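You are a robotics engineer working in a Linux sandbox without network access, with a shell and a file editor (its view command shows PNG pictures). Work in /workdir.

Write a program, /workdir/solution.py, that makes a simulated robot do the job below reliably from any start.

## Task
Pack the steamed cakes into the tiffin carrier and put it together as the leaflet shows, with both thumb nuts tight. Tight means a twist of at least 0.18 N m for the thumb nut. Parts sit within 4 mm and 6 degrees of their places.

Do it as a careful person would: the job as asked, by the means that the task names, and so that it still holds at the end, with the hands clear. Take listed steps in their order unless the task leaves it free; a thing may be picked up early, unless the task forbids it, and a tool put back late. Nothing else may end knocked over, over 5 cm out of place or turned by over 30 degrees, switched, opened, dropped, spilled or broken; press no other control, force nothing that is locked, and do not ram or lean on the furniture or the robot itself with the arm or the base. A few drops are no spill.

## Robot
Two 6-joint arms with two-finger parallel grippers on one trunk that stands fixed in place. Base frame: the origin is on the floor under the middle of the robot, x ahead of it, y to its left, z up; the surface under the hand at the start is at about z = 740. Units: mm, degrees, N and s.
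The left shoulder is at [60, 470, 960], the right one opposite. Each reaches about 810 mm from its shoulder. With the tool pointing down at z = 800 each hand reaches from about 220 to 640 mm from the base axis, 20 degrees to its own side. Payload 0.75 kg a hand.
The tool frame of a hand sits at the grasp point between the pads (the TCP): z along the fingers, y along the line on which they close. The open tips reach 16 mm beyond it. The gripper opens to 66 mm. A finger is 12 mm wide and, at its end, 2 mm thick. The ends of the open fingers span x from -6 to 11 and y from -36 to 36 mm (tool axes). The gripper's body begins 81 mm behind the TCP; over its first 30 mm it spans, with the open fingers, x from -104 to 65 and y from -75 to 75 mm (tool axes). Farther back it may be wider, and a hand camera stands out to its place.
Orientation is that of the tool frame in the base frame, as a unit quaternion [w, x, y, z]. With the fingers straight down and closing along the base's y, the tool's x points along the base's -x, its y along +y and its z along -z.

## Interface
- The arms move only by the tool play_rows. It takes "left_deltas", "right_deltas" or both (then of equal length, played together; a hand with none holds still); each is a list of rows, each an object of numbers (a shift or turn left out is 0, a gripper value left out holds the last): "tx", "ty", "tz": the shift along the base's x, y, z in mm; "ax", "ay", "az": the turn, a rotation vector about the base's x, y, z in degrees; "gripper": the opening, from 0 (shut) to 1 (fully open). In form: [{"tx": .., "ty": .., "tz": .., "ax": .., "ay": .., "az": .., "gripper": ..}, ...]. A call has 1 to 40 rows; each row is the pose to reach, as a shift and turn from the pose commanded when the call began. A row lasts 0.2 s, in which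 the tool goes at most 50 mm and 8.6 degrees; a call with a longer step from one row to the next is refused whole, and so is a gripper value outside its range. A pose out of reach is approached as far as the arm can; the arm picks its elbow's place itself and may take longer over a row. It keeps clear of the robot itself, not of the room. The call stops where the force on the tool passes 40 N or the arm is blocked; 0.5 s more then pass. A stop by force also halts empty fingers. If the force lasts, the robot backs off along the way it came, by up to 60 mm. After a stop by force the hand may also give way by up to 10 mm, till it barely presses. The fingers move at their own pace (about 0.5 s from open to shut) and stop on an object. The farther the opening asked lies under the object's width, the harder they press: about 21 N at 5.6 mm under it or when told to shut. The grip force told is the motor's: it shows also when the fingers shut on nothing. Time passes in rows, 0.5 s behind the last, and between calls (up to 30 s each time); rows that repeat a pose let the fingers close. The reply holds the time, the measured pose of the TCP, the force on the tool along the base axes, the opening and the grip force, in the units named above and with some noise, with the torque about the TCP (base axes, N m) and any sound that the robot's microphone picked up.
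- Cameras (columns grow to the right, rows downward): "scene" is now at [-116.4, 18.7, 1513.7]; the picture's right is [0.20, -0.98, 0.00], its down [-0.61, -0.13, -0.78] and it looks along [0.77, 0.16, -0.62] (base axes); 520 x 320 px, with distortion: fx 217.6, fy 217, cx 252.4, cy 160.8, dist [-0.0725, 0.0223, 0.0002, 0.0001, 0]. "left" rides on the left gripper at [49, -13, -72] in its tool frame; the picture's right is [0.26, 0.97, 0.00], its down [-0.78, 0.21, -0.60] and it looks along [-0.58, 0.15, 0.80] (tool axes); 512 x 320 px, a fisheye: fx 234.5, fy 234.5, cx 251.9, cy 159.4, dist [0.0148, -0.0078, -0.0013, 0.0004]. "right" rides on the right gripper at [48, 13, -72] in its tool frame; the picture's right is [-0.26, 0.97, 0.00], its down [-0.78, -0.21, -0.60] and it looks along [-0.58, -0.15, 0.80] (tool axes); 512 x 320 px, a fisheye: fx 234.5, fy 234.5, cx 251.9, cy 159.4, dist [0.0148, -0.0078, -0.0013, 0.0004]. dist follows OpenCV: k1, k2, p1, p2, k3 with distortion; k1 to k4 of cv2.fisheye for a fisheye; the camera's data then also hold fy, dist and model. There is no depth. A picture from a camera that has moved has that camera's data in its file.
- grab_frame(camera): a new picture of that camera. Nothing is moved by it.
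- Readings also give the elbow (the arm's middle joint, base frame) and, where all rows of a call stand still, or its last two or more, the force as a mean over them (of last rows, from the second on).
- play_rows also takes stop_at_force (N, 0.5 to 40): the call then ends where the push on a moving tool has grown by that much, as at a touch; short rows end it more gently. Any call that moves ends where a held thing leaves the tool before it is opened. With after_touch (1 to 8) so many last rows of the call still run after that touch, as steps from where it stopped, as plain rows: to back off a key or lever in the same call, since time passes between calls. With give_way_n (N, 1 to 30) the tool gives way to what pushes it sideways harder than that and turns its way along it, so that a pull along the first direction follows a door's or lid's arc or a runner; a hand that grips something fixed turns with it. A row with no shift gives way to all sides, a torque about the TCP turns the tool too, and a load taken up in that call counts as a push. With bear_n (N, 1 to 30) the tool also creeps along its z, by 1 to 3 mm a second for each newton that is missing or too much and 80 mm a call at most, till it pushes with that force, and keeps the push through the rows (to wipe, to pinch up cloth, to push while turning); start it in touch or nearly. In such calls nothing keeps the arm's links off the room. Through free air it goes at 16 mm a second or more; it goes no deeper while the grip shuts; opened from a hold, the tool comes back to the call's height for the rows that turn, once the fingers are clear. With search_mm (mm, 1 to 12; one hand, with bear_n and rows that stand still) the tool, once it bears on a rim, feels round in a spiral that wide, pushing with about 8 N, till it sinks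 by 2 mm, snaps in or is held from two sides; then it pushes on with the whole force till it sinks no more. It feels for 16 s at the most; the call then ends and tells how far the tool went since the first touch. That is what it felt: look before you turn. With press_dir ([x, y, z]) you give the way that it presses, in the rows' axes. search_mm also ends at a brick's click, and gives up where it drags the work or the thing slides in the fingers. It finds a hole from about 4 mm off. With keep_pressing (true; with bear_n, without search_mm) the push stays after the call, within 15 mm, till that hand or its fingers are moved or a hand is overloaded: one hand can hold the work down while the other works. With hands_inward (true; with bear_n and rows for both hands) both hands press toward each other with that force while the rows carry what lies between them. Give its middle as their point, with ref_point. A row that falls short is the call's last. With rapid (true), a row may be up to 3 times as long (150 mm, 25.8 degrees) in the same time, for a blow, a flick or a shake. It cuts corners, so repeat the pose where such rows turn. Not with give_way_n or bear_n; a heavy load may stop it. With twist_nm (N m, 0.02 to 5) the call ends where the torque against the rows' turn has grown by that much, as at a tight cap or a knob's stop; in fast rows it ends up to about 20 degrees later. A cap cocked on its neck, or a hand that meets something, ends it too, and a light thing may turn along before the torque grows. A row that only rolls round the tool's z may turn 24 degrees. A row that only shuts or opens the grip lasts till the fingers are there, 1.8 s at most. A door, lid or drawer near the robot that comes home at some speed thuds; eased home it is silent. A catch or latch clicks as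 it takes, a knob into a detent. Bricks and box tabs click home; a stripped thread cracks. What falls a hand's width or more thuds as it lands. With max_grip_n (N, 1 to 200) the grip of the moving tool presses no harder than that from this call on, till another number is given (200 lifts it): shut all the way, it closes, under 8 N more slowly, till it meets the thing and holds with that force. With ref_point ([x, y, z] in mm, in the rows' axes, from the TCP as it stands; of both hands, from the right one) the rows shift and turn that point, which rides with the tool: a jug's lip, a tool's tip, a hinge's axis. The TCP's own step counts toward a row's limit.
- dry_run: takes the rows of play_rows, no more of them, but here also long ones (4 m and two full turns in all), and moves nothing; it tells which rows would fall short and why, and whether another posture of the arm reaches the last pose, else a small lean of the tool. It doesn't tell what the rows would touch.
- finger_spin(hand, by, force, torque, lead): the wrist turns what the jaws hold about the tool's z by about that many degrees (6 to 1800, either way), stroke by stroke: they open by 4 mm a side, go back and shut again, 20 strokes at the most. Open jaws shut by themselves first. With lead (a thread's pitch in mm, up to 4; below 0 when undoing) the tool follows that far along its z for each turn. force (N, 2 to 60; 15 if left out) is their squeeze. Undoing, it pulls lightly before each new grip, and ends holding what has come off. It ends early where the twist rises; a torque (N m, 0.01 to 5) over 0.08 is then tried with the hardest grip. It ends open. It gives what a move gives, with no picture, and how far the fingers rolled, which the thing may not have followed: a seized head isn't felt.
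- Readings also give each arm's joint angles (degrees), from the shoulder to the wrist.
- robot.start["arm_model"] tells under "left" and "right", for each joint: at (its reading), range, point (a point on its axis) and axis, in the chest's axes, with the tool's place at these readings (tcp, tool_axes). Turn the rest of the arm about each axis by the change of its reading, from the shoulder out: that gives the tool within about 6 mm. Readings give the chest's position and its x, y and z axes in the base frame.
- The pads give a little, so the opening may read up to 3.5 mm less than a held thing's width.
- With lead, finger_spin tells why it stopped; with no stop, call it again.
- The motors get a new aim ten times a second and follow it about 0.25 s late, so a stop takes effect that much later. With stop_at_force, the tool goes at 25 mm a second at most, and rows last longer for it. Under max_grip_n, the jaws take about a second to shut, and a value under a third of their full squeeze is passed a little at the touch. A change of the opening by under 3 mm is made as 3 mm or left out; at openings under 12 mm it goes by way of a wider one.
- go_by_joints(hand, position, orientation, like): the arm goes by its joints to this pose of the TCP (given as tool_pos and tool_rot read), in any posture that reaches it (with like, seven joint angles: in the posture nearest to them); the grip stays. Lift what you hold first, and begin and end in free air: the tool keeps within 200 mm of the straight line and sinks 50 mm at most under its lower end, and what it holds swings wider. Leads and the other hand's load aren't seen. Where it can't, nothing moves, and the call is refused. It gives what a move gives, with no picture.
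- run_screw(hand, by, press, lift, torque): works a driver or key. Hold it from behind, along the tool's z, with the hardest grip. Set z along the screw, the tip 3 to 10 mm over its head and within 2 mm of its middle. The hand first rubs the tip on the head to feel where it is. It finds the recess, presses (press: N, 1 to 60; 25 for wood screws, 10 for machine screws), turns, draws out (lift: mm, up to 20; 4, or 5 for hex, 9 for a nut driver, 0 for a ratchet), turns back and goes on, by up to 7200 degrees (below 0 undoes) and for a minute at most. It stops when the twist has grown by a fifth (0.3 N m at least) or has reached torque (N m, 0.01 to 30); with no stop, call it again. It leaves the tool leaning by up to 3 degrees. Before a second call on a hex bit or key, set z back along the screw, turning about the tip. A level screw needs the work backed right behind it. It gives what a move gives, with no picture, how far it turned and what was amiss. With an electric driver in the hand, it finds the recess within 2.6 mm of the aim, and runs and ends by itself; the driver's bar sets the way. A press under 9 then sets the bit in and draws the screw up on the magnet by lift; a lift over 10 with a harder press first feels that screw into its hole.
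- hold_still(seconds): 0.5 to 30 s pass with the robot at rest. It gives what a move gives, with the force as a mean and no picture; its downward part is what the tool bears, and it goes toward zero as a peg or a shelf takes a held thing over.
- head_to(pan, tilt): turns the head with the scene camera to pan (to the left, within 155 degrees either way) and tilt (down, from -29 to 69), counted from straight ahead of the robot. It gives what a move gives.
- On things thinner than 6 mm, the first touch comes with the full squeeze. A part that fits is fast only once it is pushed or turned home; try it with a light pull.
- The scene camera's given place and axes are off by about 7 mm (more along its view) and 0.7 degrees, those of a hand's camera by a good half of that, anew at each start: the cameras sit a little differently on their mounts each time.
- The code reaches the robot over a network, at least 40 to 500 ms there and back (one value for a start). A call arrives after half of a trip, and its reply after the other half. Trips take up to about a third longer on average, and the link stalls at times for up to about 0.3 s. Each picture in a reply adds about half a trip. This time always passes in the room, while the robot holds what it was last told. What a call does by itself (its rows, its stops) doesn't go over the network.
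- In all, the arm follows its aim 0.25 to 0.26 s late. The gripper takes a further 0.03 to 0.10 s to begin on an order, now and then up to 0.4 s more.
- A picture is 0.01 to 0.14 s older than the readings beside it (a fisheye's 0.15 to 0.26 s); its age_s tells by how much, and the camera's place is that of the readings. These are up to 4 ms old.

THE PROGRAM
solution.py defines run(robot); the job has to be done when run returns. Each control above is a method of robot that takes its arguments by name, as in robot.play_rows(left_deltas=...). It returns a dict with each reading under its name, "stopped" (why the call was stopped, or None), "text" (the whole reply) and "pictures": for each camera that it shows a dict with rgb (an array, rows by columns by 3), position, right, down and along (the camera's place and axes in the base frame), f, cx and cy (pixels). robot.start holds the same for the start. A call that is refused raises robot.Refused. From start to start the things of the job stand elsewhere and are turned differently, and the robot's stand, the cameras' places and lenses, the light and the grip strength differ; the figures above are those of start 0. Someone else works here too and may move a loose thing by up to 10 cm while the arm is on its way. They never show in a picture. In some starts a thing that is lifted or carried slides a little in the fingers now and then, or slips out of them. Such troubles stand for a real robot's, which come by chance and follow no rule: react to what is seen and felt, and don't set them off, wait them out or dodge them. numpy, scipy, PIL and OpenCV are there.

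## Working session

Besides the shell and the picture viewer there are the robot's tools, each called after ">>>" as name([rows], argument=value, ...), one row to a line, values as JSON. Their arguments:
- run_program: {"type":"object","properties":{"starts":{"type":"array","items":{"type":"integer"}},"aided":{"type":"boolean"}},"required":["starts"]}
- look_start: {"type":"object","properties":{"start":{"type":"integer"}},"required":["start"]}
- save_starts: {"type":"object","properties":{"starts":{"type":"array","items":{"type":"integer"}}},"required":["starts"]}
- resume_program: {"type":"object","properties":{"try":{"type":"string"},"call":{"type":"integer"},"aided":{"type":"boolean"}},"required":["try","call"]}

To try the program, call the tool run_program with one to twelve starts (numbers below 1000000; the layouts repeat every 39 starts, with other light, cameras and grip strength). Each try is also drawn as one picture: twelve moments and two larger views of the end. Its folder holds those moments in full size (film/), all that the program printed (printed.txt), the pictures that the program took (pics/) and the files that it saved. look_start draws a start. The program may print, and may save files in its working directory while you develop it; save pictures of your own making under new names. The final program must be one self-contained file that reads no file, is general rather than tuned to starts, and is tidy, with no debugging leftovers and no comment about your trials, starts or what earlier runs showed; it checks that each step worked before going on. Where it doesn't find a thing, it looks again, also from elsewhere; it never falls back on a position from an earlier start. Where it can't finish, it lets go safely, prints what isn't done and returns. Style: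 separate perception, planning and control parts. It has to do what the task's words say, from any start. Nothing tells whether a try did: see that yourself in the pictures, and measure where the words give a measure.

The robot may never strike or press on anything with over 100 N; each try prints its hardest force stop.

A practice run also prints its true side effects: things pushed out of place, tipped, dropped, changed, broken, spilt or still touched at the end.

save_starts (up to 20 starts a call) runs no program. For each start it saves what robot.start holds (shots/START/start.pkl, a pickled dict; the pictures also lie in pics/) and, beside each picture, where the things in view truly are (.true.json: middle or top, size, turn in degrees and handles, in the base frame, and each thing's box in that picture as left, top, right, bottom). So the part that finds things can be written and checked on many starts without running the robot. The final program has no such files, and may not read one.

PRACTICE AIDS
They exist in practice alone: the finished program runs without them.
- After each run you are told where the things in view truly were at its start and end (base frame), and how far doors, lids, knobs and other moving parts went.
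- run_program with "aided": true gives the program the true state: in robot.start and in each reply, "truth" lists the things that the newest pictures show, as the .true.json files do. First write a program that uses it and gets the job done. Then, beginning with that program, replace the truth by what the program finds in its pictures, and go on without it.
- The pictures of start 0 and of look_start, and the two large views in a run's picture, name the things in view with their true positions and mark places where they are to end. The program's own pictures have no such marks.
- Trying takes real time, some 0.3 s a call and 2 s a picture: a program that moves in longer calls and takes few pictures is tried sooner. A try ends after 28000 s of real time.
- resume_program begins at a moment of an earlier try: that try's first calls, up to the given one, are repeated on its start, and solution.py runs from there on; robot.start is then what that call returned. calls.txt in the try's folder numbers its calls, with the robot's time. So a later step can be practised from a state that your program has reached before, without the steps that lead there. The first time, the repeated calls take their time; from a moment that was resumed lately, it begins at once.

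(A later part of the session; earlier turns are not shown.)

View /workdir/runs/019_start0/film.png

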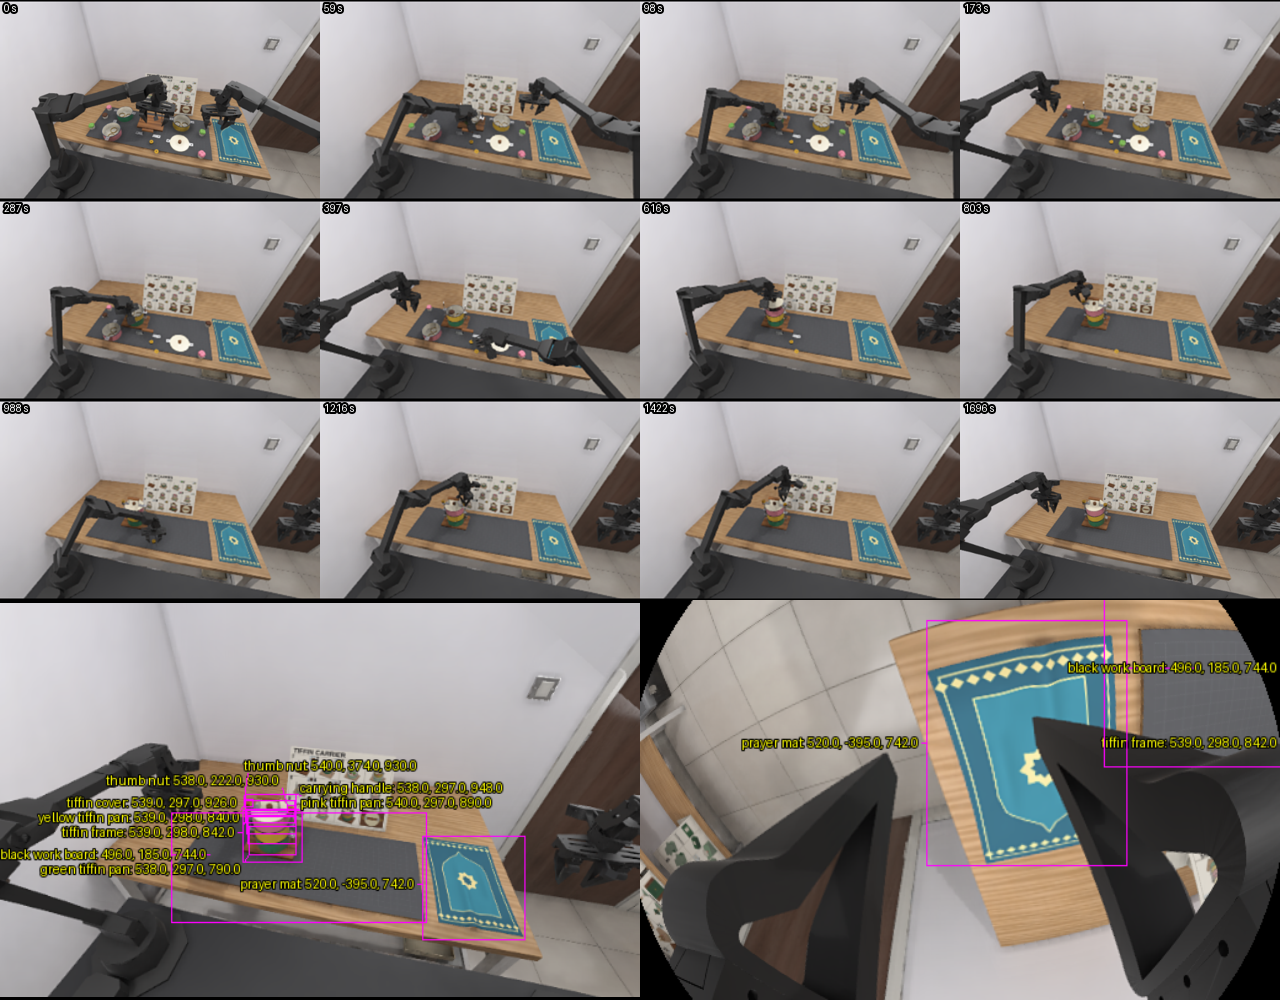

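```bash
cd /workdir && ls runs/019_start0 | grep -v '^o0' | grep -v ck | head -20; grep -n -B14 -A12 'PRINT Trying' runs/019_start0/log.txt | cut -c1-230 | head -150
```

```text
calls.txt
film
film.png
log.pkl
log.txt
pics
printed.txt
solution.py
136-     in hand [-18.9  60.6  35.9] axis [ 28.5  -1.1 -49.7] gap 3.3 rel [ -1.1   0.7 150. ] yaw 0.3 tilt 0.0 F [-0.2, 0.3, -0.4]
137-   settled [-0.4  0.6 -0.5 -0.2 -0.1  0.2]
138-  [129] t=276 look 0.4s frame 146 0.88 true[3 5 0] tilt 0/0 dyaw 0; yellow pan 590 0.85 true[3 4 1] tilt 3/3 dyaw 0; 
139-     in hand [-16.3  62.4  33.5] axis [ 28.4  -4.2 -49.6] gap 3.3 rel [  2.6   4.7 138. ] yaw 1.1 tilt 3.4 F [-0.9, -0.7, -0.7]
140-  [131] t=278 look 0.5s frame 109 0.96 true[3 5 0] tilt 0/0 dyaw 0; yellow pan 560 0.87 true[3 5 0] tilt 1/1 dyaw 0; 
141-     in hand [-18.2  60.8  36.2] axis [ 27.8  -1.3 -50.1] gap 3.3 rel [  0.9   3.6 146. ] yaw 0.8 tilt 0.6 F [-1.9, 0.9, -2.7]
142-   settled [0.1 0.4 0.2 0.2 0.  0.2]
143-  [135] t=284 look 0.2s frame 148 0.86 true[3 5 0] tilt 0/0 dyaw 0; yellow pan 553 0.83 true[3 5 1] tilt 0/0 dyaw 0; 
144-     in hand [-18.3  60.7  36.3] axis [ 27.8  -1.1 -50.1] gap 3.3 rel [  0.7   0.5 133.6] yaw -0.1 tilt 0.2 F [-0.8, 0.1, -1.0]
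145-   THREADED
146-  [137] t=287 look 0.4s frame 153 0.54 true[3 5 0] tilt 0/0 dyaw 0; yellow pan 563 0.86 true[3 5 1] tilt 6/6 dyaw -0; 
147-     in hand [-14.6  60.4  39.3] axis [ 22.4  -0.4 -52.7] gap 3.0 rel [-2.6  4.5 72.2] yaw 0.8 tilt 6.1 F [-1.5, 0.3, -1.3]
148-   settled [ 0.1 -0.1  0.1 -0.1 -0.  -0. ]
149-  [141] t=294 look 0.5s frame 124 0.55 true[0 5 0] tilt 0/0 dyaw -0; yellow pan 575 0.85 true[3 6 1] tilt 0/0 dyaw -0; 
150:PRINT Trying again: the yellow pan does not sit right.
151-  PLAN yellow pan [539.8 307.6 815.8] yaw -89.1 tilt 0.1 left pick -> seat [536.5 306.7 815. ] yaw 89.8 tilt 0.0 cost 2.3 lean 30>30 (0.1s)
152-  [143] t=298 look 0.3s yellow pan 585 0.93 true[3 6 1] tilt 0/0 dyaw -0; 
153-   settled [-0.5 -0.4  1.8 -0.   0.1 -0. ]
154-   TAKE yellow pan True gap 4.8
155-  [147] t=304 look 0.4s yellow pan 464 0.84 true[3 6 1] tilt 8/8 dyaw 0; BAD [('green pan', 59, 0.34)]
156-     in hand [-23.3  55.1  45.8] axis [ 26.4   7.4 -50.3] gap 5.2
157-  PLAN yellow pan [534.8 312.4 833.5] yaw -88.5 tilt 7.9 left held -> seat [536.7 306.9 815. ] yaw -90.3 tilt 0.0 cost 0.6 lean 30>29 (0.0s)
158-  -- fit [147]
159-  [149] t=309 look 0.4s frame 213 0.84 true[1 5 0] tilt 0/0 dyaw -0; yellow pan 510 0.87 true[3 5 1] tilt 4/4 dyaw 0; 
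160-     in hand [-18.4  58.3  44.4] axis [ 25.2   3.3 -51.3] gap 4.4 rel [ -1.2   4.1 202.6] yaw 2.6 tilt 3.9 F [-1.3, 1.6, -3.4]
161-  [151] t=313 look 0.3s frame 209 0.79 true[1 5 0] tilt 0/0 dyaw -0; yellow pan 511 0.88 true[3 5 0] tilt 0/0 dyaw 1; 
162-     in hand [-18.2  58.5  44.2] axis [ 25.2   3.  -51.4] gap 4.4 rel [  0.4   0.9 149.3] yaw -0.1 tilt 0.4 F [1.0, 0.9, -0.8]
--
228-  PLAN pink pan [395.7 428.  777.7] yaw -172.0 tilt 1.3 left held -> seat [539.6 305.9 865. ] yaw -89.5 tilt 0.0 cost 1.3 lean 29>29 (0.0s)
229-  -- fit [221]
230-  [224] t=471 look 0.2s frame 121 0.78 true[4 4 0] tilt 0/0 dyaw 1; pink pan 560 0.85 true[4 5 1] tilt 0/0 dyaw 0; 
231-     in hand [-18.   60.9  36.4] axis [ 27.9  -1.5 -50. ] gap 3.3 rel [  0.    2.6 200. ] yaw 0.4 tilt 0.1 F [0.1, 0.6, -2.3]
232-  [226] t=474 look 0.2s frame 133 0.65 true[3 4 0] tilt 0/0 dyaw 1; pink pan 557 0.86 true[4 5 1] tilt 0/0 dyaw 0; 
233-     in hand [-18.   60.9  36.4] axis [ 27.8  -1.5 -50.1] gap 3.3 rel [  0.6   0.4 148.4] yaw -0.2 tilt 0.2 F [-0.6, -0.2, -0.8]
234-   settled [-0.2  0.6  1.   0.  -0.   0.2]
235-  [229] t=479 look 0.2s frame 158 0.68 true[3 4 0] tilt 0/0 dyaw 1; pink pan 549 0.85 true[3 5 1] tilt 0/0 dyaw -0; 
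236-     in hand [-17.7  60.9  36.3] axis [ 27.7  -1.6 -50.1] gap 3.3 rel [  0.3   1.2 132.5] yaw 0.3 tilt 0.1 F [-0.4, 1.3, -1.5]
237-   THREADED
238-  [231] t=481 look 0.4s frame 174 0.67 true[3 4 0] tilt 0/0 dyaw 1; pink pan 560 0.84 true[4 5 0] tilt 2/2 dyaw -0; 
239-     in hand [-15.8  61.8  35.9] axis [ 26.4  -2.8 -50.8] gap 3.3 rel [  0.6   3.4 125.4] yaw -0.2 tilt 2.5 F [1.5, -0.6, 2.8]
240-   settled [-0.7 -0.5 -1.8  0.   0.2  0. ]
241-  [235] t=488 look 0.3s frame 121 0.64 true[3 4 0] tilt 0/0 dyaw 1; pink pan 516 0.63 true[ 4  5 -3] tilt 0/0 dyaw -0; 
242:PRINT Trying again: the pink pan does not sit right.
243-  PLAN pink pan [540.8 305.3 871. ] yaw -89.4 tilt 0.1 left pick -> seat [539.5 305.9 865. ] yaw 91.0 tilt 0.0 cost 1.1 lean 30>30 (0.1s)
244-  [237] t=490 look 0.3s pink pan 660 0.91 true[ 4  6 -2] tilt 0/0 dyaw -0; 
245-   settled [ 0.3 -0.1  1.9 -0.1 -0.   0.1]
246-   TAKE pink pan True gap 3.7
247-  [241] t=496 look 0.3s pink pan 543 0.85 true[3 5 0] tilt 1/1 dyaw 0; BAD [('frame', 43, 0.37)]
248-     in hand [-18.9  60.3  39.1] axis [ 27.5  -0.4 -50.3] gap 3.3
249-  PLAN pink pan [540.5 310.6 899.3] yaw -86.0 tilt 1.1 left held -> seat [538.8 305.8 865. ] yaw -89.2 tilt 0.0 cost 0.5 lean 30>29 (0.0s)
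250-  -- fit [241]
251-  [243] t=499 look 0.2s frame 149 0.77 true[3 4 0] tilt 0/0 dyaw 1; pink pan 548 0.85 true[3 5 0] tilt 1/1 dyaw -0; 
252-     in hand [-18.8  60.4  39. ] axis [ 27.5  -0.4 -50.3] gap 3.3 rel [  2.2   0.2 198.3] yaw 0.0 tilt 0.5 F [0.5, -0.2, -2.5]
253-  [245] t=502 look 0.2s frame 140 0.71 true[3 4 0] tilt 0/0 dyaw 1; pink pan 548 0.86 true[4 5 1] tilt 0/0 dyaw -0; 
254-     in hand [-18.7  60.4  39. ] axis [ 27.5  -0.5 -50.3] gap 3.3 rel [ -0.6   1.  148.7] yaw 0.2 tilt 0.1 F [2.3, -1.7, -2.0]
--
418-     in hand [-2.3  0.3 23.9] axis [  3.8  -0.3 -57.2] gap 23.3 rel [ 77.4  -0.3 194.6] yaw 179.8 tilt 0.5 F [-7.8, 3.3, -3.2]
419-   settled [-0.8 -1.4  0.1  0.   0.1 -0.1]
420-  [495] t=949 look 0.4s frame 420 0.58 true[2 4 0] tilt 0/0 dyaw -0; nut 57 0.68 true[3 6 0] tilt 1/5; 
421-     in hand [-2.4  0.3 23.9] axis [  4.   -0.2 -57.2] gap 23.3 rel [ 78.1   2.1 186.3] yaw 179.8 tilt 0.5 F [7.8, -3.2, 5.2]
422-  [497] t=951 look 0.4s frame 445 0.58 true[2 4 0] tilt 0/0 dyaw -0; nut 57 0.72 true[3 6 0] tilt 1/5; 
423-     in hand [-2.4  0.2 23.9] axis [  4.1  -0.2 -57.2] gap 23.3 rel [ 78.1   3.3 195.7] yaw -180.0 tilt 0.6 F [-7.4, 3.1, -2.6]
424-   settled [ 0.8 -1.1 -0.5 -0.2 -0.3  0.1]
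425-  [501] t=956 look 0.3s frame 430 0.60 true[2 4 0] tilt 0/0 dyaw -0; nut 57 0.68 true[4 5 0] tilt 1/5; 
426-     in hand [-2.5  0.2 23.9] axis [  4.2  -0.2 -57.1] gap 23.3 rel [ 77.6   0.4 186.2] yaw 179.7 tilt 0.6 F [0.3, -0.1, 3.1]
427-  [503] t=958 look 0.4s frame 453 0.63 true[2 4 0] tilt 0/0 dyaw -1; nut 57 0.72 true[4 6 0] tilt 1/5; 
428-     in hand [-2.5  0.3 24. ] axis [  4.3  -0.1 -57.1] gap 23.3 rel [ 77.2   2.6 195.3] yaw 179.8 tilt 0.9 F [6.9, -1.9, 1.1]
429-   settled [-0.1 -1.5 -3.5  0.  -0.1 -0.1]
430-  [507] t=964 look 0.3s frame 436 0.62 true[2 4 0] tilt 0/0 dyaw -0; nut 57 0.75 true[4 5 0] tilt 0/5; 
431-     in hand [-2.5  0.3 24. ] axis [  4.3  -0.1 -57.1] gap 23.3 rel [ 77.3  -1.3 186.3] yaw 179.9 tilt 0.5 F [-1.0, 0.5, -0.3]
432:PRINT Trying again: the nut does not go on the rods.
433-  PLAN nut [536.4 229.1 942.2] yaw 89.7 tilt 0.6 left held -> park [389.5 138.5 749. ] yaw 30.0 tilt 0.0 cost 6.4 lean 4>4 (3.0s)
434-  [511] t=974 look 0.2s nut 57 0.75 true[ 4  5 -1] tilt 0/4; BAD [('frame', 100, 0.4)]
435-     in hand [-2.5  0.3 24. ] axis [  4.6  -0.1 -57.1] gap 23.3
436-   settled [-0.   0.1 -0.6  0.  -0.1 -0. ]
437-  [516] t=982 look 0.2s nut 78 0.97 true[4 4 0] tilt 0/0; 
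438-  PLAN nut [391.3 137.3 749. ] yaw 30.0 tilt 0.0 left pick -> seat [538.3 230.5 923. ] yaw 99.6 tilt 0.0 cost 7.1 lean 0>0 (0.2s)
439-  [518] t=985 look 0.2s nut 82 0.96 true[5 4 0] tilt 0/0; 
440-   settled [-0.3  0.3  1.5  0.  -0.1  0.2]
441-   TAKE nut True gap 25.2
442-  [522] t=992 look 0.2s nut 61 1.00 true[4 4 0] tilt 0/0; 
443-     in hand [ 0.4  0.2 22.6] axis [ -0.1   0.5 -57.3] gap 25.2
444-  PLAN nut [390.1 138.  778.9] yaw 15.0 tilt 0.5 left held -> seat [538.4 230.3 923. ] yaw 99.7 tilt 0.0 cost 4.0 lean 0>0 (0.0s)
--
565-  [660] t=1172 look 0.3s frame 494 0.62 true[1 4 0] tilt 0/0 dyaw -1; nut 63 0.71 true[3 5 0] tilt 0/3; 
566-     in hand [-0.3  0.1 22.2] axis [  2.2   2.3 -57.2] gap 25.2 rel [ 77.   -0.4 194.8] yaw -169.8 tilt 0.5 F [-6.2, 2.6, -2.9]
567-   settled [-0.4  0.6 -2.   0.3  0.1  0.2]
568-  [664] t=1177 look 0.3s frame 544 0.62 true[1 4 0] tilt 0/0 dyaw -1; nut 64 0.80 true[3 5 0] tilt 0/2; 
569-     in hand [-0.3  0.1 22.2] axis [  2.3   2.3 -57.2] gap 25.2 rel [ 75.7   2.5 183.7] yaw -169.8 tilt 0.4 F [7.5, -2.4, 1.0]
570-   THREADED
571-   settled [-1.   0.6 -0.3 -0.2  0.2  0. ]
572-  -- __enter__ [666]
573-  [669] t=1190 look 0.4s frame 203 0.67 true[2 4 0] tilt 0/0 dyaw -1; nut 89 0.87 true[5 5 2] tilt 0/0; 
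574-     nut [-0.8  2.4  7. ] in tool [ 1.3  3.  42.6] frame [539.9 306.9 749. ] yaw -90.6 tilt 0.0
575-  [671] t=1193 look 0.4s frame 222 0.70 true[2 4 0] tilt 0/0 dyaw -0; nut 103 0.85 true[5 4 1] tilt 0/0; 
576-     nut [-0.6  2.2  7. ] in tool [ 0.2 -0.3  4.8] frame [539.9 306.7 749. ] yaw -90.4 tilt 0.0
577-  [693] t=1226 look 3.8s frame 265 0.49 true[3 5 0] tilt 0/0 dyaw 0; nut 94 0.83 true[3 5 1] tilt 0/0; 
578-   settled [ 1.7  0.5 -2.7 -0.1 -0.4 -0.3]
579:PRINT Trying again: the carrier is not where it was.
580-  -- __enter__ [695]
581-  [697] t=1239 look 0.4s frame 203 0.76 true[3 4 0] tilt 0/0 dyaw -1; nut 90 0.84 true[4 5 1] tilt 0/0; 
582-     nut [-0.7  2.7  5.6] in tool [-1.1  0.4 42.8] frame [540.6 306.1 749. ] yaw -90.8 tilt 0.0
583-  [699] t=1242 look 0.4s frame 216 0.70 true[3 4 0] tilt 0/0 dyaw -0; nut 102 0.85 true[4 5 1] tilt 0/0; 
584-     nut [-0.6  1.9  5.7] in tool [ 0.1 -1.5  7.1] frame [540.9 306.4 749. ] yaw -90.3 tilt 0.0
585-   settled [ 0.5 -0.3 -1.1 -0.1 -0.  -0.1]
586-  [722] t=1278 look 0.4s frame 259 0.52 true[3 4 0] tilt 0/0 dyaw 1; nut 92 0.82 true[4 5 1] tilt 0/0; 
587-     nut [-0.5  0.1  4.1] in tool [ 0.3 -0.1  6.5] frame [541.2 305.5 749. ] yaw -89.3 tilt 0.0
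588-  [743] t=1312 look 4.2s frame 256 0.50 true[2 4 0] tilt 0/0 dyaw 1; nut 89 0.85 true[4 4 1] tilt 0/0; 
589-   settled [ 1.2 -1.   2.3 -0.  -0.3  0.1]
590-  -- __enter__ [745]
591-  [747] t=1325 look 0.4s frame 204 0.74 true[2 4 0] tilt 0/0 dyaw -0; nut 88 0.91 true[5 5 1] tilt 0/0; 
```

```bash
cd /workdir && cat src/f_scene.py
```

```text
class Finder:
    """Finds things anywhere in one picture, among the colours that the known things do not explain."""

    TELLS = {"frame": ["wood"], "cover": ["cover"], "handle": ["knob"], "nut": ["brass", "tipped brass"],
             **{kind: ["enamel"] for kind in PANS}, **{kind: [kind] for kind in CAKES}}
    # By family: the height of what shows best, its least area, and how far off its middle may seem.
    MARKS = {"frame": (BASE_TOP, 4000, 60), "pan": (PAN_HEIGHT, 2500, 36), "cover": (PLATE, 3000, 36),
             "handle": (55, 400, 18), "cake": (31, 120, 10), "nut": (10, 100, 8)}
    FLOORS = {"pan": (PLATE, 48), "cover": (PLATE, 80), "frame": (BASE_TOP, 85)}    # height and radius

    def __init__(self, scene, view):
        self.scene, self.view, self.eye = scene, view, view.pose[:3, 3]
        self.explain()

    def explain(self):
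        """Works out how far off the known things are in each pixel, and how badly they suit its colour."""
        view, size = self.view, self.view.free.shape[::-1]
        pixels = view.grid[::2, ::2]
        depth, _, material = cast(self.scene.things, self.eye, view.rays(pixels.reshape(-1, 2) + 0.5))
        self.depth, material = (cv2.resize(np.float32(a).reshape(pixels.shape[:2]), size, interpolation=cv2.INTER_NEAREST)
                                for a in (np.minimum(depth, 2000), material))
        self.unexplained = np.full(view.free.shape, MISFIT, np.float32)
        for index in np.unique(material).astype(int):
            near = cv2.dilate(np.uint8(material == index), np.ones((3, 3), np.uint8)) > 0
            self.unexplained[near] = np.minimum(self.unexplained, view.misfit(index))[near]

    def patches(self, thing):
        """The middle pixels of the largest unexplained patches of the thing's colour."""
        misfit = np.min([self.view.misfit(MATERIAL[name]) for name in self.TELLS[thing.kind]], 0)
        mask = np.uint8((misfit < 5) & (misfit < self.unexplained - 2) & (self.depth < 600) & self.view.shows(self.view.grid))
        count, labels, _, middles = cv2.connectedComponentsWithStats(cv2.morphologyEx(mask, cv2.MORPH_OPEN, np.ones((3, 3))))
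        areas = np.bincount(labels.ravel(), (self.depth.ravel() / self.view.focal[0]) ** 2, count)
        least = self.MARKS[thing.family][1]
        return [middles[k] for k in np.argsort(-areas) if k and least < areas[k] < 22 * least][:4]

    def lead(self, thing):
        """What shows best of a thing and its riders."""
        broad = [rider for rider in self.scene.group(thing) if rider.family in ("pan", "cover")]
        return max(broad, key=lambda rider: rider.place[2], default=thing)

    def guesses(self, thing, pixel):
        """Poses in which the thing could rest behind that pixel."""
        lead = self.lead(thing)
        mark = self.MARKS[lead.family][0] + lead.place[2] - thing.place[2]
        if not thing.small:
            x, y, _ = self.view.on_plane(pixel, BOARD_Z + mark)
            return [flat_pose(x, y, self.scene.ground([x, y, 0]), yaw) for yaw in range(-180, 0, 10)]
        floors = [other.place[2] + self.FLOORS[other.family][0] for other in self.scene.things
                  if other.family in self.FLOORS and self.FLOORS[other.family][1] > norm(
                      self.view.on_plane(pixel, other.place[2] + self.FLOORS[other.family][0] + mark)[:2] - other.place[:2])]
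        near_step = floors or abs(self.scene.inset(self.view.on_plane(pixel, BOARD_Z + mark))) < 24
        tilts = {"cake": (80, 20), "nut": (90, 20, 48)}[thing.family][:3 if near_step else 1]
        turns = [np.eye(3), about(1, 180)] + [about(2, a) @ about(1, t) for t in tilts for a in range(0, 360, 30)]
        result = []
        for rotation in turns:
            at = pose((0, 0, max(floors, default=BOARD_Z)), rotation)
            for _ in range(3):
                at = shifted(at, self.view.on_plane(pixel, apply(at, mark * UP)[2]) - apply(at, mark * UP))
                points = apply(at, SKINS[thing.kind])
                at = raised(at, ((max(floors) if floors else self.scene.ground(points)) - points[:, 2]).max())
            result.append(at)
        return result

    def surface(self, thing):
        """Points of the thing and its riders that face the camera, their materials, and the pixels each stands for."""
        outline = self.view.project(apply(thing.pose, SKINS[thing.kind][::7]))
        low, high = outline.min(0) - 2, outline.max(0) + 2
        step = np.sqrt(np.prod(high - low) / 600)
        rays = self.view.rays(np.stack(np.meshgrid(*map(np.arange, low, high, (step, step))), -1).reshape(-1, 2))
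        depth, _, material = cast(self.scene.group(thing), self.eye, rays)
        hit = np.isfinite(depth)
        return self.eye + depth[hit, None] * rays[hit], material[hit], step ** 2

    def compare(self, points, materials):
        """For each point: whether it would show, its misfit, and by how much that is the better one."""
        pixels = self.view.project(points)
        shown = self.view.shows(pixels) & (norm(points - self.eye, axis=-1) < self.view.sample(pixels, self.depth) + 12)
        misfit = self.view.misfit_at(pixels, materials)
        return shown, misfit, shown * (self.view.sample(pixels, self.unexplained) - misfit)

    def slide(self, thing, at):
        """The best pose beside a guess, and its score."""
        thing.local = at
        points, materials, area = self.surface(thing)
        reach = self.MARKS[thing.family][2]
        steps = np.linspace(-reach, reach, 7 if reach < 20 else 13)
        shifts = np.array(list(itertools.product(steps, steps, [0])))
        scores = area * self.compare(points + shifts[:, None], materials)[2].sum(1)
        return scores.max() * (1 if tilt_of(at) < 1 else 0.93), shifted(at, shifts[scores.argmax()])

    def trial(self, thing, at):
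        """Fits the thing from a guess; gives the fit, undone, and a score that is 0 if it does not convince."""
        loose = thing.small and tilt_of(at) > 1
        spread = thing.spread(3, 2, 10) if loose else thing.spread(3 if thing.small else 6, yaw=5)
        self.scene.belief.put(thing, at, spread)
        group = self.scene.group(thing)
        fit = Fit(self.scene.belief, self.view, self.scene.things + group, group).search().refine()
        count, share = fit.support(*group)
        points, materials, area = self.surface(thing)
        shown, misfit, gain = self.compare(points, materials)
        own = shown & np.isin(materials, [MATERIAL.get(name, -1) for name in
                                          ([thing.kind] if thing.kind in PANS else self.TELLS[thing.kind])])
        least_share, least_gain = (0.68, 2.5) if thing.small else (0.55, 1.5)
        good = count >= 14 and share > least_share and shown.mean() > 0.5 and area * own.sum() > 25
        good = good and np.median(misfit[own]) < 4 and gain[shown].mean() > least_gain
        good = good and apply(inverse(self.scene.board.pose), thing.place)[1] < BOARD_HALF[1] + 35
        fit.undo()
        return (area * gain.sum() * (0.93 if loose else 1) * share ** 0.5 if good else 0), fit

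    def find(self, thing):
        """Tells whether the thing, which is not among the known ones, was found."""
        for pixel in self.patches(self.lead(thing)):
            slid = sorted((self.slide(thing, at) for at in self.guesses(thing, pixel)), key=lambda entry: -entry[0])
            trials = [self.trial(thing, at) for score, at in slid[:4 if thing.small else 2] if score > 0.75 * abs(slid[0][0])]
            score, fit = max(trials, key=lambda entry: entry[0], default=(0, None))
            if score:
                fit.keep()
                self.scene.accept(thing)
                self.explain()
                return True
        return False


class Scene:
    """The things on the table, and the looks that keep their poses up to date."""

    KINDS = ("board", "table", "frame", "cover") + PANS + ("handle",) + 2 * CAKES + 2 * ("nut",)

    def __init__(self, rig):
        self.rig, self.belief = rig, rig.belief
        self.stock = [self.belief.add(Thing(kind), np.zeros(6)) for kind in self.KINDS]
        self.board, self.table, self.frame = self.stock[:3]
        self.table.parent = self.board
        self.gains, self.seen = {}, {}

    @property
    def things(self):
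        return [thing for thing in self.stock if thing.found]

    @property
    def missing(self):
        return [thing for thing in self.stock if not thing.found and thing.parent is None]

    def group(self, thing):
        return [other for other in self.stock if other.rides_on(thing)]

    def accept(self, thing):
        for member in self.group(thing):
            member.found = True

    def forget(self, thing):
        self.belief.put(thing, thing.pose, np.zeros(6))
        for member in self.group(thing):
            member.found = False

    def inset(self, points):
        """How far inside the board's outline the points lie."""
        return (BOARD_HALF - np.abs(apply(inverse(self.board.pose), points)[..., :2])).min(-1)

    def ground(self, points):
        return np.where(self.inset(points) > 0, BOARD_Z, TABLE_Z)

    def find_board(self, picture):
        """Finds the dark board on the wooden table in a picture of the scene camera."""
        view = View(picture, Node(camera_pose(picture)))
        smooth = cv2.GaussianBlur(view.raw, (0, 0), 1)
        warmth = (smooth[..., 0] - smooth[..., 2]) / (smooth.sum(2) + 30)
        edge = np.linspace(-0.95, 0.95, 20)
        border = np.array([p for s in SIDES for t in edge for p in ((t, s), (s, t))])
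        rings = [np.c_[border * BOARD_HALF + (np.abs(border) == 1) * border * off, np.zeros(len(border))]
                 for off in (14, -10, -50)]
        middles = np.array(list(itertools.product(range(340, 660, 7), range(-150, 500, 7), [BOARD_Z])))
        best = (-np.inf, None)
        for yaw in NOMINAL_YAW + np.arange(-12, 13, 2):
            outside, inside, within = (view.sample(view.project(middles[:, None] + ring @ about(2, yaw).T), warmth)
                                       for ring in rings)
            scores = (np.clip(outside - inside, 0, 0.1) - np.clip(-within - 0.07, 0, 0.2)).mean(1)
            best = max(best, (scores.max(), flat_pose(*middles[scores.argmax()], yaw)), key=lambda entry: entry[0])
        if best[0] > 0.02:
            self.belief.put(self.board, best[1], self.board.spread(14, yaw=1.5))
            self.accept(self.board)
        return self.board.found

    def find_mount(self, arm, picture):
        """Places a hand's camera on its mount by the outlines of the fingers."""
        arm.hand.solids = gripper_solids(arm.gap)
        Fit(self.belief, View(picture, arm.camera), [arm.hand], [arm.hand]).search().refine().keep()

    def hand_view(self, arm, picture=None):
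        picture = picture or self.rig.picture(arm.name)
        arm.linkage.read = camera_pose(picture) @ inverse(arm.told_mount)
        view = View(picture, arm.camera)
        view.hide([apply(arm.pose, solid.samples[0]) for solid in gripper_solids(arm.gap)], 4)
        self.balance(view, arm.name)
        return view

    def balance(self, view, name):
        """Scales the colours so that the work board is of its usual grey."""
        pixels = view.grid[4::8, 4::8].reshape(-1, 2)
        pixels = pixels[view.shows(pixels)]
        material = cast(self.things, view.pose[:3, 3], view.rays(pixels))[2]
        colours = view.sample(pixels[material == MATERIAL["board"]], view.raw)
        colours = colours[np.ptp(colours, axis=1) < 0.3 * colours.max(1)]
        if len(colours) > 60:
            self.gains[name] = 80 / np.maximum(np.median(colours, 0), 20)
        view.image = view.raw * np.float32(self.gains.get(name, 0.8))

    def look(self, arm, *focus, picture=None):
        """Corrects the belief by a picture of that hand; tells whether the things in focus showed."""
        return self.correct(self.hand_view(arm, picture), focus)

    def correct(self, view, focus):
        for thing in self.things[2:]:
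            if thing.parent is None:
                self.belief.loosen(thing, thing.spread(0.25, yaw=0.15))
        self.register(view, [thing for thing in self.things if thing is not self.table
                             and not any(map(thing.rides_on, focus))])
        for thing in focus:
            self.track(view, thing, focus)
        for thing in self.things[2:]:
            if thing.parent is None and not self.shows(thing) and (thing in focus or self.belied(thing)):
                self.find_again(view, thing)
        if self.missing:
            finder = Finder(self, view)
            for thing in self.missing:
                finder.find(thing)
        return all(map(self.shows, focus))

    def inspect(self, arm, thing):
        """A close look that also questions which way up a small thing lies; tells whether the thing showed."""
        view = self.hand_view(arm)
        shown = self.correct(view, [thing])
        if thing.small and self.seen[thing][0] < np.inf and (tilt_of(thing.pose) > 1 or self.inset(thing.place) < 15):
            self.find_again(view, thing)
        return shown or self.shows(thing)

    def register(self, view, firm):
        """Fits the camera to the things that are where they were."""
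        self.seen = {}
        for _ in range(3):
            if not firm:
                return
            fit = Fit(self.belief, view, self.things, firm).search().refine()
            self.seen.update({thing: fit.support(thing) for thing in firm})
            good = [thing for thing in firm if self.seen[thing][1] >= 0.4]
            if all(thing in good or self.seen[thing][0] < 6 for thing in firm):
                fit.keep()
                return
            fit.undo()
            firm = good

    def track(self, view, thing, focus):
        """Fits one thing, with those that ride on it, near where it is thought to be."""
        group = [member for member in self.group(thing) if member is thing or member not in focus]
        easily_mistaken = thing.parent is not None and (thing.family == "cake" or thing.small and thing.parent is self.frame)
        for wider in (0,) if easily_mistaken else (0, 1):
            before = self.belief.saved()
            self.belief.loosen(thing, wider * (thing.spread(5, 5, 8, 8) if thing.parent else thing.spread(8, yaw=6)))
            fit = Fit(self.belief, view, self.things, group).search().refine()
            self.seen[thing] = fit.support(*group)
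            if self.shows(thing):
                fit.keep()
                return
            self.belief.restore(before)

    def find_again(self, view, thing):
        """Looks all over the picture for a thing that is not where it was; it is left there if that fails."""
        before = self.belief.saved()
        self.forget(thing)
        if Finder(self, view).find(thing):
            self.seen[thing] = (np.inf, 1)
        else:
            self.belief.restore(before)
            self.accept(thing)

    def shows(self, thing):
        """Whether the last picture bore the thing out; a squeezed cake fits its shape less well."""
        count, share = self.seen.get(thing, (0, 0))
        squeezed = thing.family == "cake" and any(arm.held is thing for arm in self.rig.arms)
        return count >= 12 and share > (0.3 if squeezed else 0.5)

    def belied(self, thing):
        """Whether the last picture should have shown the thing well, and did not."""
        count, share = self.seen.get(thing, (0, 0))
        return count > 30 and share < 0.3
```

```bash
cd /workdir && cat src/e_belief.py src/c_shapes.py
```

```text
class Node:
    """Something whose pose is estimated: it rides on a parent, or stands in the room if that is None."""

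    solids = ()

    def __init__(self, local, parent=None):
        self.local, self.parent, self.slot = local, parent, None

    @property
    def pose(self):
        return self.local if self.parent is None else self.parent.pose @ self.local

    @property
    def place(self):
        return self.pose[:3, 3]

    def nudged(self, local, step):
        return moved(local, step)

    def effect(self):
        """How a small step of the node, in its parent's axes, moves it in the room."""
        return np.eye(6) if self.parent is None else np.kron(np.eye(2), self.parent.pose[:3, :3])

    def rides_on(self, other):
        """Whether this is the other node, or moves with it."""
        return self is other or self.parent is not None and self.parent.rides_on(other)


class Thing(Node):
    """The board, the table, a cake or a part of the carrier."""

    def __init__(self, kind):
        super().__init__(np.eye(4))
        self.kind, self.family, self.found = kind, kind.split()[-1], False
        self.small = kind in TIPPED_SOLIDS
        self.failures, self.rests = 0, []   # how often a move of it went wrong, and where it was parked upright

    @property
    def solids(self):
        return (TIPPED_SOLIDS if self.small and tilt_of(self.pose) > 38 else SOLIDS)[self.kind]

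    def spread(self, across, up=0.0, tilt=0.0, yaw=0.0):
        """Steps for Belief.loosen; a round thing gets none about its own axis."""
        steps = np.diag(np.array([across, across, up, tilt, tilt, tilt if self.small else yaw], float))
        if self.small:
            steps[3:, 3:] -= tilt * np.outer(self.local[:3, 2], self.local[:3, 2])
        return steps


class Linkage(Node):
    """An arm's tool, known from the readings and the estimated errors of the six joint angles."""

    def __init__(self, chain):
        super().__init__(np.zeros(6))
        self.chain, self.joints, self.read = chain, None, None
        self.known = None, None, None

    @property
    def pose(self):
        if self.known[0] is not self.local or self.known[1] is not self.read:
            change = self.chain.tool(self.joints + self.local) @ inverse(self.chain.tool(self.joints))
            self.known = self.local, self.read, change @ self.read
        return self.known[2]

    def nudged(self, local, step):
        return local + step

    def effect(self):
        return self.chain.jacobian(self.joints + self.local)


class Belief:
    """The nodes and the joint covariance of their errors, six numbers each: a Kalman filter."""

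    def __init__(self):
        self.nodes = []
        self.covariance = np.zeros((0, 0))

    def add(self, node, spread):
        self.covariance = np.pad(self.covariance, (0, 6))
        node.slot = slice(6 * len(self.nodes), 6 * len(self.nodes) + 6)
        self.nodes.append(node)
        self.loosen(node, spread)
        return node

    def loosen(self, node, spread):
        """Adds doubt: six standard deviations of the node's own step, or a matrix of such steps."""
        modes = np.diag(spread) if np.ndim(spread) == 1 else spread
        self.covariance[node.slot, node.slot] += modes @ modes.T

    def fade(self, node, share):
        """Keeps only a share of what the node's error has in common with its past."""
        self.covariance[node.slot] *= share
        self.covariance[:, node.slot] *= share

    def put(self, node, local, spread, parent=None):
        """Starts afresh on a node's pose."""
        node.local, node.parent = local, parent
        self.fade(node, 0)
        self.loosen(node, spread)

    def slope(self, node):
        """How the errors of all nodes move this one in the room."""
        result = np.zeros((6, len(self.covariance))) if node.parent is None else self.carried(node.parent, node.place)
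        result[:, node.slot] = node.effect()
        return result

    def carried(self, node, point):
        """How the errors move a point that rides on the node."""
        return carry_matrix(point - node.place) @ self.slope(node)

    def attach(self, node, parent):
        """Lets the node ride on another parent from now on, where it is."""
        at, slope = node.pose, self.slope(node)
        node.parent = parent
        node.local = at if parent is None else inverse(parent.pose) @ at
        change = np.eye(len(self.covariance))
        change[node.slot] = node.effect().T @ (slope if parent is None else slope - self.carried(parent, at[:3, 3]))
        self.covariance = change @ self.covariance @ change.T

    def doubt(self, node, other, point=None):
        """Standard deviations of where a point of one node is, and how it is turned, beside another."""
        point = node.place if point is None else point
        slope = self.carried(node, point) - self.carried(other, point)
        return np.sqrt(np.abs(np.diag(slope @ self.covariance @ slope.T)))

    def saved(self):
        return [node.local for node in self.nodes], self.covariance.copy()

    def restore(self, saved, steps=None):
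        self.covariance = saved[1].copy()
        for node, local in zip(self.nodes, saved[0]):
            node.local = local if steps is None else node.nudged(local, steps[node.slot])


class Fit:
    """Corrects the belief by one picture, matching the edges of the chosen things.

    The other things only hide what lies behind them.
    """

    EDGES_PER_PIECE = 60    # the errors along one solid's edges do not average out beyond so many

    def __init__(self, belief, view, things, chosen):
        self.belief, self.view, self.things, self.chosen = belief, view, list(things), list(chosen)
        self.before = belief.saved()
        self.modes = root_of(belief.covariance)
        self.x = np.zeros(self.modes.shape[1])
        self.spread = np.eye(len(self.x))
        self.edges, self.good = None, None

    def set(self, x):
        self.x = x
        self.belief.restore(self.before, self.modes @ x)

    def slopes(self, edges):
        """How each mode of the belief moves each edge point in the picture."""
        result = np.zeros((len(edges["owner"]), 2, len(self.x)))
        camera = self.view.camera
        for index in np.unique(edges["owner"]):
            thing, mine = self.things[index], edges["owner"] == index
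            points = apply(thing.pose, edges["local"][mine])
            gains = (self.view.project(points[:, None] + 0.01 * np.eye(3)) - edges["pixels"][mine, None]) * 100
            gains = gains.transpose(0, 2, 1)
            gains = np.dstack([gains, np.radians(np.cross((points - thing.place)[:, None], gains))])
            result[mine] = gains @ ((self.belief.slope(thing) - self.belief.carried(camera, thing.place)) @ self.modes)
        return result

    def search(self, particles=800):
        """Looks for the best match anywhere within the belief's doubt."""
        edges = visible_edges(self.view, self.things, self.chosen)
        if len(edges["owner"]) < 8:
            return self
        edges = {key: value[::len(value) // 300 + 1] for key, value in edges.items()}
        slopes = self.slopes(edges)
        reach = int(min(2.5 * np.percentile(norm(slopes, axis=2), 80), 45))
        if reach < 3:
            return self
        count, reach = len(slopes), max(reach, 6)
        stiffness, axes = np.linalg.eigh(np.einsum("nik,nil->kl", slopes, slopes) / count)
        main = np.flatnonzero(stiffness > min(0.5, stiffness[-1] / 2))[-9:]
        stiffness, axes = stiffness[main], axes[:, main]
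        slopes = (slopes @ axes).reshape(2 * count, -1)
        maps, rng = edge_maps(self.view, edges, reach), np.random.default_rng(0)
        crowd = np.vstack([np.zeros(len(main)), 1.2 * rng.normal(size=(3 * particles, len(main)))])
        for blur in [b for b in (7, 5, 4, 3, 2, 1.5, 1, 0.7) if b <= 0.4 * reach]:
            size = 2 * int(0.6 * blur) + 1
            stack = cv2.dilate(maps.reshape(-1, maps.shape[2]), np.ones((size, size), np.uint8))
            stack = cv2.GaussianBlur(stack, (0, 0), 0.5 * blur).reshape(maps.shape)
            stride = 1 / np.sqrt(stiffness / (0.5 * blur) ** 2 + 6)
            for _ in range(3):
                at = np.clip(np.rint(slopes @ crowd.T).astype(int) + reach, 0, 2 * reach)
                score = stack[np.arange(count)[:, None], at[1::2], at[::2]].mean(0)
                best = crowd[np.argsort(0.002 * ((crowd + self.x @ axes) ** 2).sum(1) - score)[:particles // 16]]
                crowd = np.repeat(best, 15, 0)
                crowd = np.vstack([best, crowd + stride * rng.normal(size=crowd.shape)])
        self.set(self.x + axes @ crowd[0])
        return self

    def refine(self, reaches=(4, 3, 2, 2)):
        """Pulls the edges onto the picture's, paying less and less heed to strays."""
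        for reach in reaches:
            edges = visible_edges(self.view, self.things, self.chosen)
            offset, clearness = match_edges(self.view, edges, reach)
            slopes = np.einsum("ni,nik->nk", edges["normal"], self.slopes(edges))
            share = 1 / (1 + np.bincount(edges["piece"])[edges["piece"]] / self.EDGES_PER_PIECE)
            step = np.zeros(len(self.x))
            for scale in (0.6 * reach, 0.4 * reach, 0.3 * reach):
                weight = 2 * share * clearness / (1 + ((offset - slopes @ step) / scale) ** 2) ** 2
                self.spread = np.linalg.inv(slopes.T * weight @ slopes + np.eye(len(step)))
                step = self.spread @ (slopes.T @ (weight * offset) - self.x)
            self.set(self.x + step)
            self.edges, self.good = edges, (clearness > 0.25) & (np.abs(offset - slopes @ step) < 1.3)
        return self

    def support(self, *things):
        """How many edge points of these things should show, and which share of them was found."""
        mine = np.isin(self.edges["owner"], [self.things.index(thing) for thing in things])
        return mine.sum(), self.good[mine].sum() / max(mine.sum(), 1)

    def keep(self):
        self.set(self.x)
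        self.belief.covariance = self.modes @ self.spread @ self.modes.T

    def undo(self):
        self.belief.restore(self.before)

# Red, green and blue beside a work board of grey 80, and how much the brightness varies.
COLOURS = {
    "unknown": (150, 150, 150, 0.5), "robot": (35, 35, 35, 0.3),
    "board": (80, 80, 80, 0.1), "board side": (35, 35, 35, 0.4), "table": (156, 129, 99, 0.1),
    "wood": (143, 101, 68, 0.15), "wood side": (56, 38, 26, 0.2),
    "knob": (134, 96, 67, 0.1), "knob side": (100, 69, 44, 0.15),
    "steel": (169, 169, 167, 0.2), "steel side": (30, 30, 30, 0.6), "hole": (50, 50, 48, 0.5),
    "rod": (80, 68, 58, 0.4), "thread": (171, 173, 169, 0.15),
    "rim": (100, 110, 125, 0.25), "rim side": (28, 33, 50, 0.4), "enamel": (150, 146, 131, 0.15),
    "cover": (192, 193, 189, 0.15), "cover side": (125, 120, 105, 0.2),
    "ring": (175, 148, 80, 0.2), "ring side": (76, 65, 38, 0.2),
    "brass": (165, 131, 48, 0.25), "brass side": (48, 35, 9, 0.25), "tipped brass": (120, 90, 24, 0.5),
    "cup": (106, 102, 93, 0.15), "tipped cup": (170, 166, 156, 0.25),
    "green pan": (28, 68, 45, 0.15), "yellow pan": (112, 92, 34, 0.15), "pink pan": (116, 72, 77, 0.15),
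    "green cake": (122, 168, 87, 0.1), "brown cake": (94, 66, 51, 0.1), "pink cake": (183, 135, 151, 0.1)}
MATERIAL = {name: index for index, name in enumerate(COLOURS)}

TABLE_Z, BOARD_Z, BOARD_HALF = 740.0, 749.0, np.array([420.0, 160.0])
NOMINAL_YAW = -90.0                             # the board's x runs to the robot's right, its y away from it
SPAN = 76.0                                     # from the carrier's middle to each rod and lug hole
BASE_TOP, ROD_TOP, PLATE = 16.0, 187.0, 4.0     # PLATE: thickness of lugs, cover, feet and pan floors
PAN_HEIGHT, PAN_WALL, SEAT = 50.0, 61.4, 27.0   # radius of the wall's middle; offset of the ring seats
NUT_HEIGHT, CAKE_HEIGHT = 15.0, 38.0
SIDES = (-1, 1)
PANS = ("green pan", "yellow pan", "pink pan")          # from the bottom up, as on the leaflet
CAKES = ("green cake", "brown cake", "pink cake")       # two in each of those pans


def lugs(inner, top):
    plates = [box((s * inner, s * 87), (-11, 11), (top - PLATE, top - 0.1), "steel side", "steel") for s in SIDES]
    return plates + [Round([(4.2, top, "hole"), (0, top, None)], s * SPAN) for s in SIDES]


def pan_solids(colour):
    body = Round([(0, 0, colour), (61.6, 0, colour), (63.3, 47.4, "rim side"), (63.3, PAN_HEIGHT, "rim"),
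                  (59.5, PAN_HEIGHT, "enamel"), (59.5, PLATE, "enamel"), (0, PLATE, None)])
    ring = [(23.6, PLATE, "ring side"), (23.6, 11, "ring"), (20, 11, "ring side"), (20, PLATE, None)]
    return [body] + [Round(ring, s * SEAT) for s in SIDES] + lugs(62.6, PAN_HEIGHT)


def cake_solids(colour, cup="cup"):
    return [Round([(0, 0, "cup"), (17.4, 0, cup), (20.9, 22.7, colour), (21.7, 25.2, colour),
                   (20.3, 32.6, colour), (16.7, 36.6, colour), (0, CAKE_HEIGHT, None)])]


def nut_solids(face, side):
    return [Round([(0, 0, "hole"), (3, 0, face), (6.7, 0, side), (6.7, 4, face), (12.8, 4, side),
                   (12.8, NUT_HEIGHT, face), (3, NUT_HEIGHT, "hole"), (0, NUT_HEIGHT, None)])]


def gripper_solids(gap):
    """The two fingers, three pieces each, in the tool frame."""
    blade = [(8.4, -0.3, 16), (-1.6, -0.3, 16), (8.4, 0.5, 16), (-1.6, 0.5, 16), (-8.4, 9.3, -11.3),
             (19.9, 16.8, -32.8), (-6.7, 0.9, 1), (23.1, 20.5, -49.4), (23.1, 5.1, -49.4),
             (-25.1, 18.5, -57.2), (-25.1, 5.7, -57.2)]
    knuckle = [(17.9 + 10.1 * x, y, -51 + 10.1 * z) for x, z, _ in heading(np.arange(0, 360, 30)) for y in (6.9, 22.5)]
    root = list(itertools.product((-18.6, 21.2), (6.8, 22), (-85, -60.7)))
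    return [Block((np.array(piece) + [0, gap / 2, 0]) * [1, s, 1], "robot")
            for s in SIDES for piece in (blade, knuckle, root)]


SOLIDS = {
    "board": [box((-420, 420), (-160, 160), (-9, 0), "board side", "board")],
    "table": [box((-640, 640), (-205, 330), (-40, -9), "table")],
    "frame": [box((-94.3, 94.3), (-66.8, 66.8), (0, BASE_TOP - 0.6), "wood side", "wood")] + [
        Round([(2.8, BASE_TOP, "rod"), (2.8, 171, "thread"), (2.7, 186, "thread"), (2, ROD_TOP, "thread"),
               (0, ROD_TOP, None)], s * SPAN) for s in SIDES],
    "cover": [Round([(0, 0, "cover"), (63.5, 0, "cover side"), (63.5, PLATE, "cover"), (10.3, PLATE, "knob side"),
                     (10.3, 22, "knob"), (0, 22, None)])] + lugs(62.6, PLATE),
    "handle": [box((-38, 38), (-8.2, 8.2), (43.8, 58), "knob side", "knob")] + lugs(35.2, PLATE) + [
        box((s * 35.5, s * 37.5), (-7.8, 7.8), (3, 46), "unknown") for s in SIDES],
    "nut": nut_solids("brass", "brass side"),
    **{kind: pan_solids(kind) for kind in PANS},
    **{kind: cake_solids(kind) for kind in CAKES}}

# Tipped over, the small things catch the light on other faces.
TIPPED_SOLIDS = {"nut": nut_solids("tipped brass", "tipped brass"),
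                 **{kind: cake_solids(kind, "tipped cup") for kind in CAKES}}
SKINS = {kind: skin_of(solids, 3) for kind, solids in SOLIDS.items() if kind not in ("board", "table")}
```

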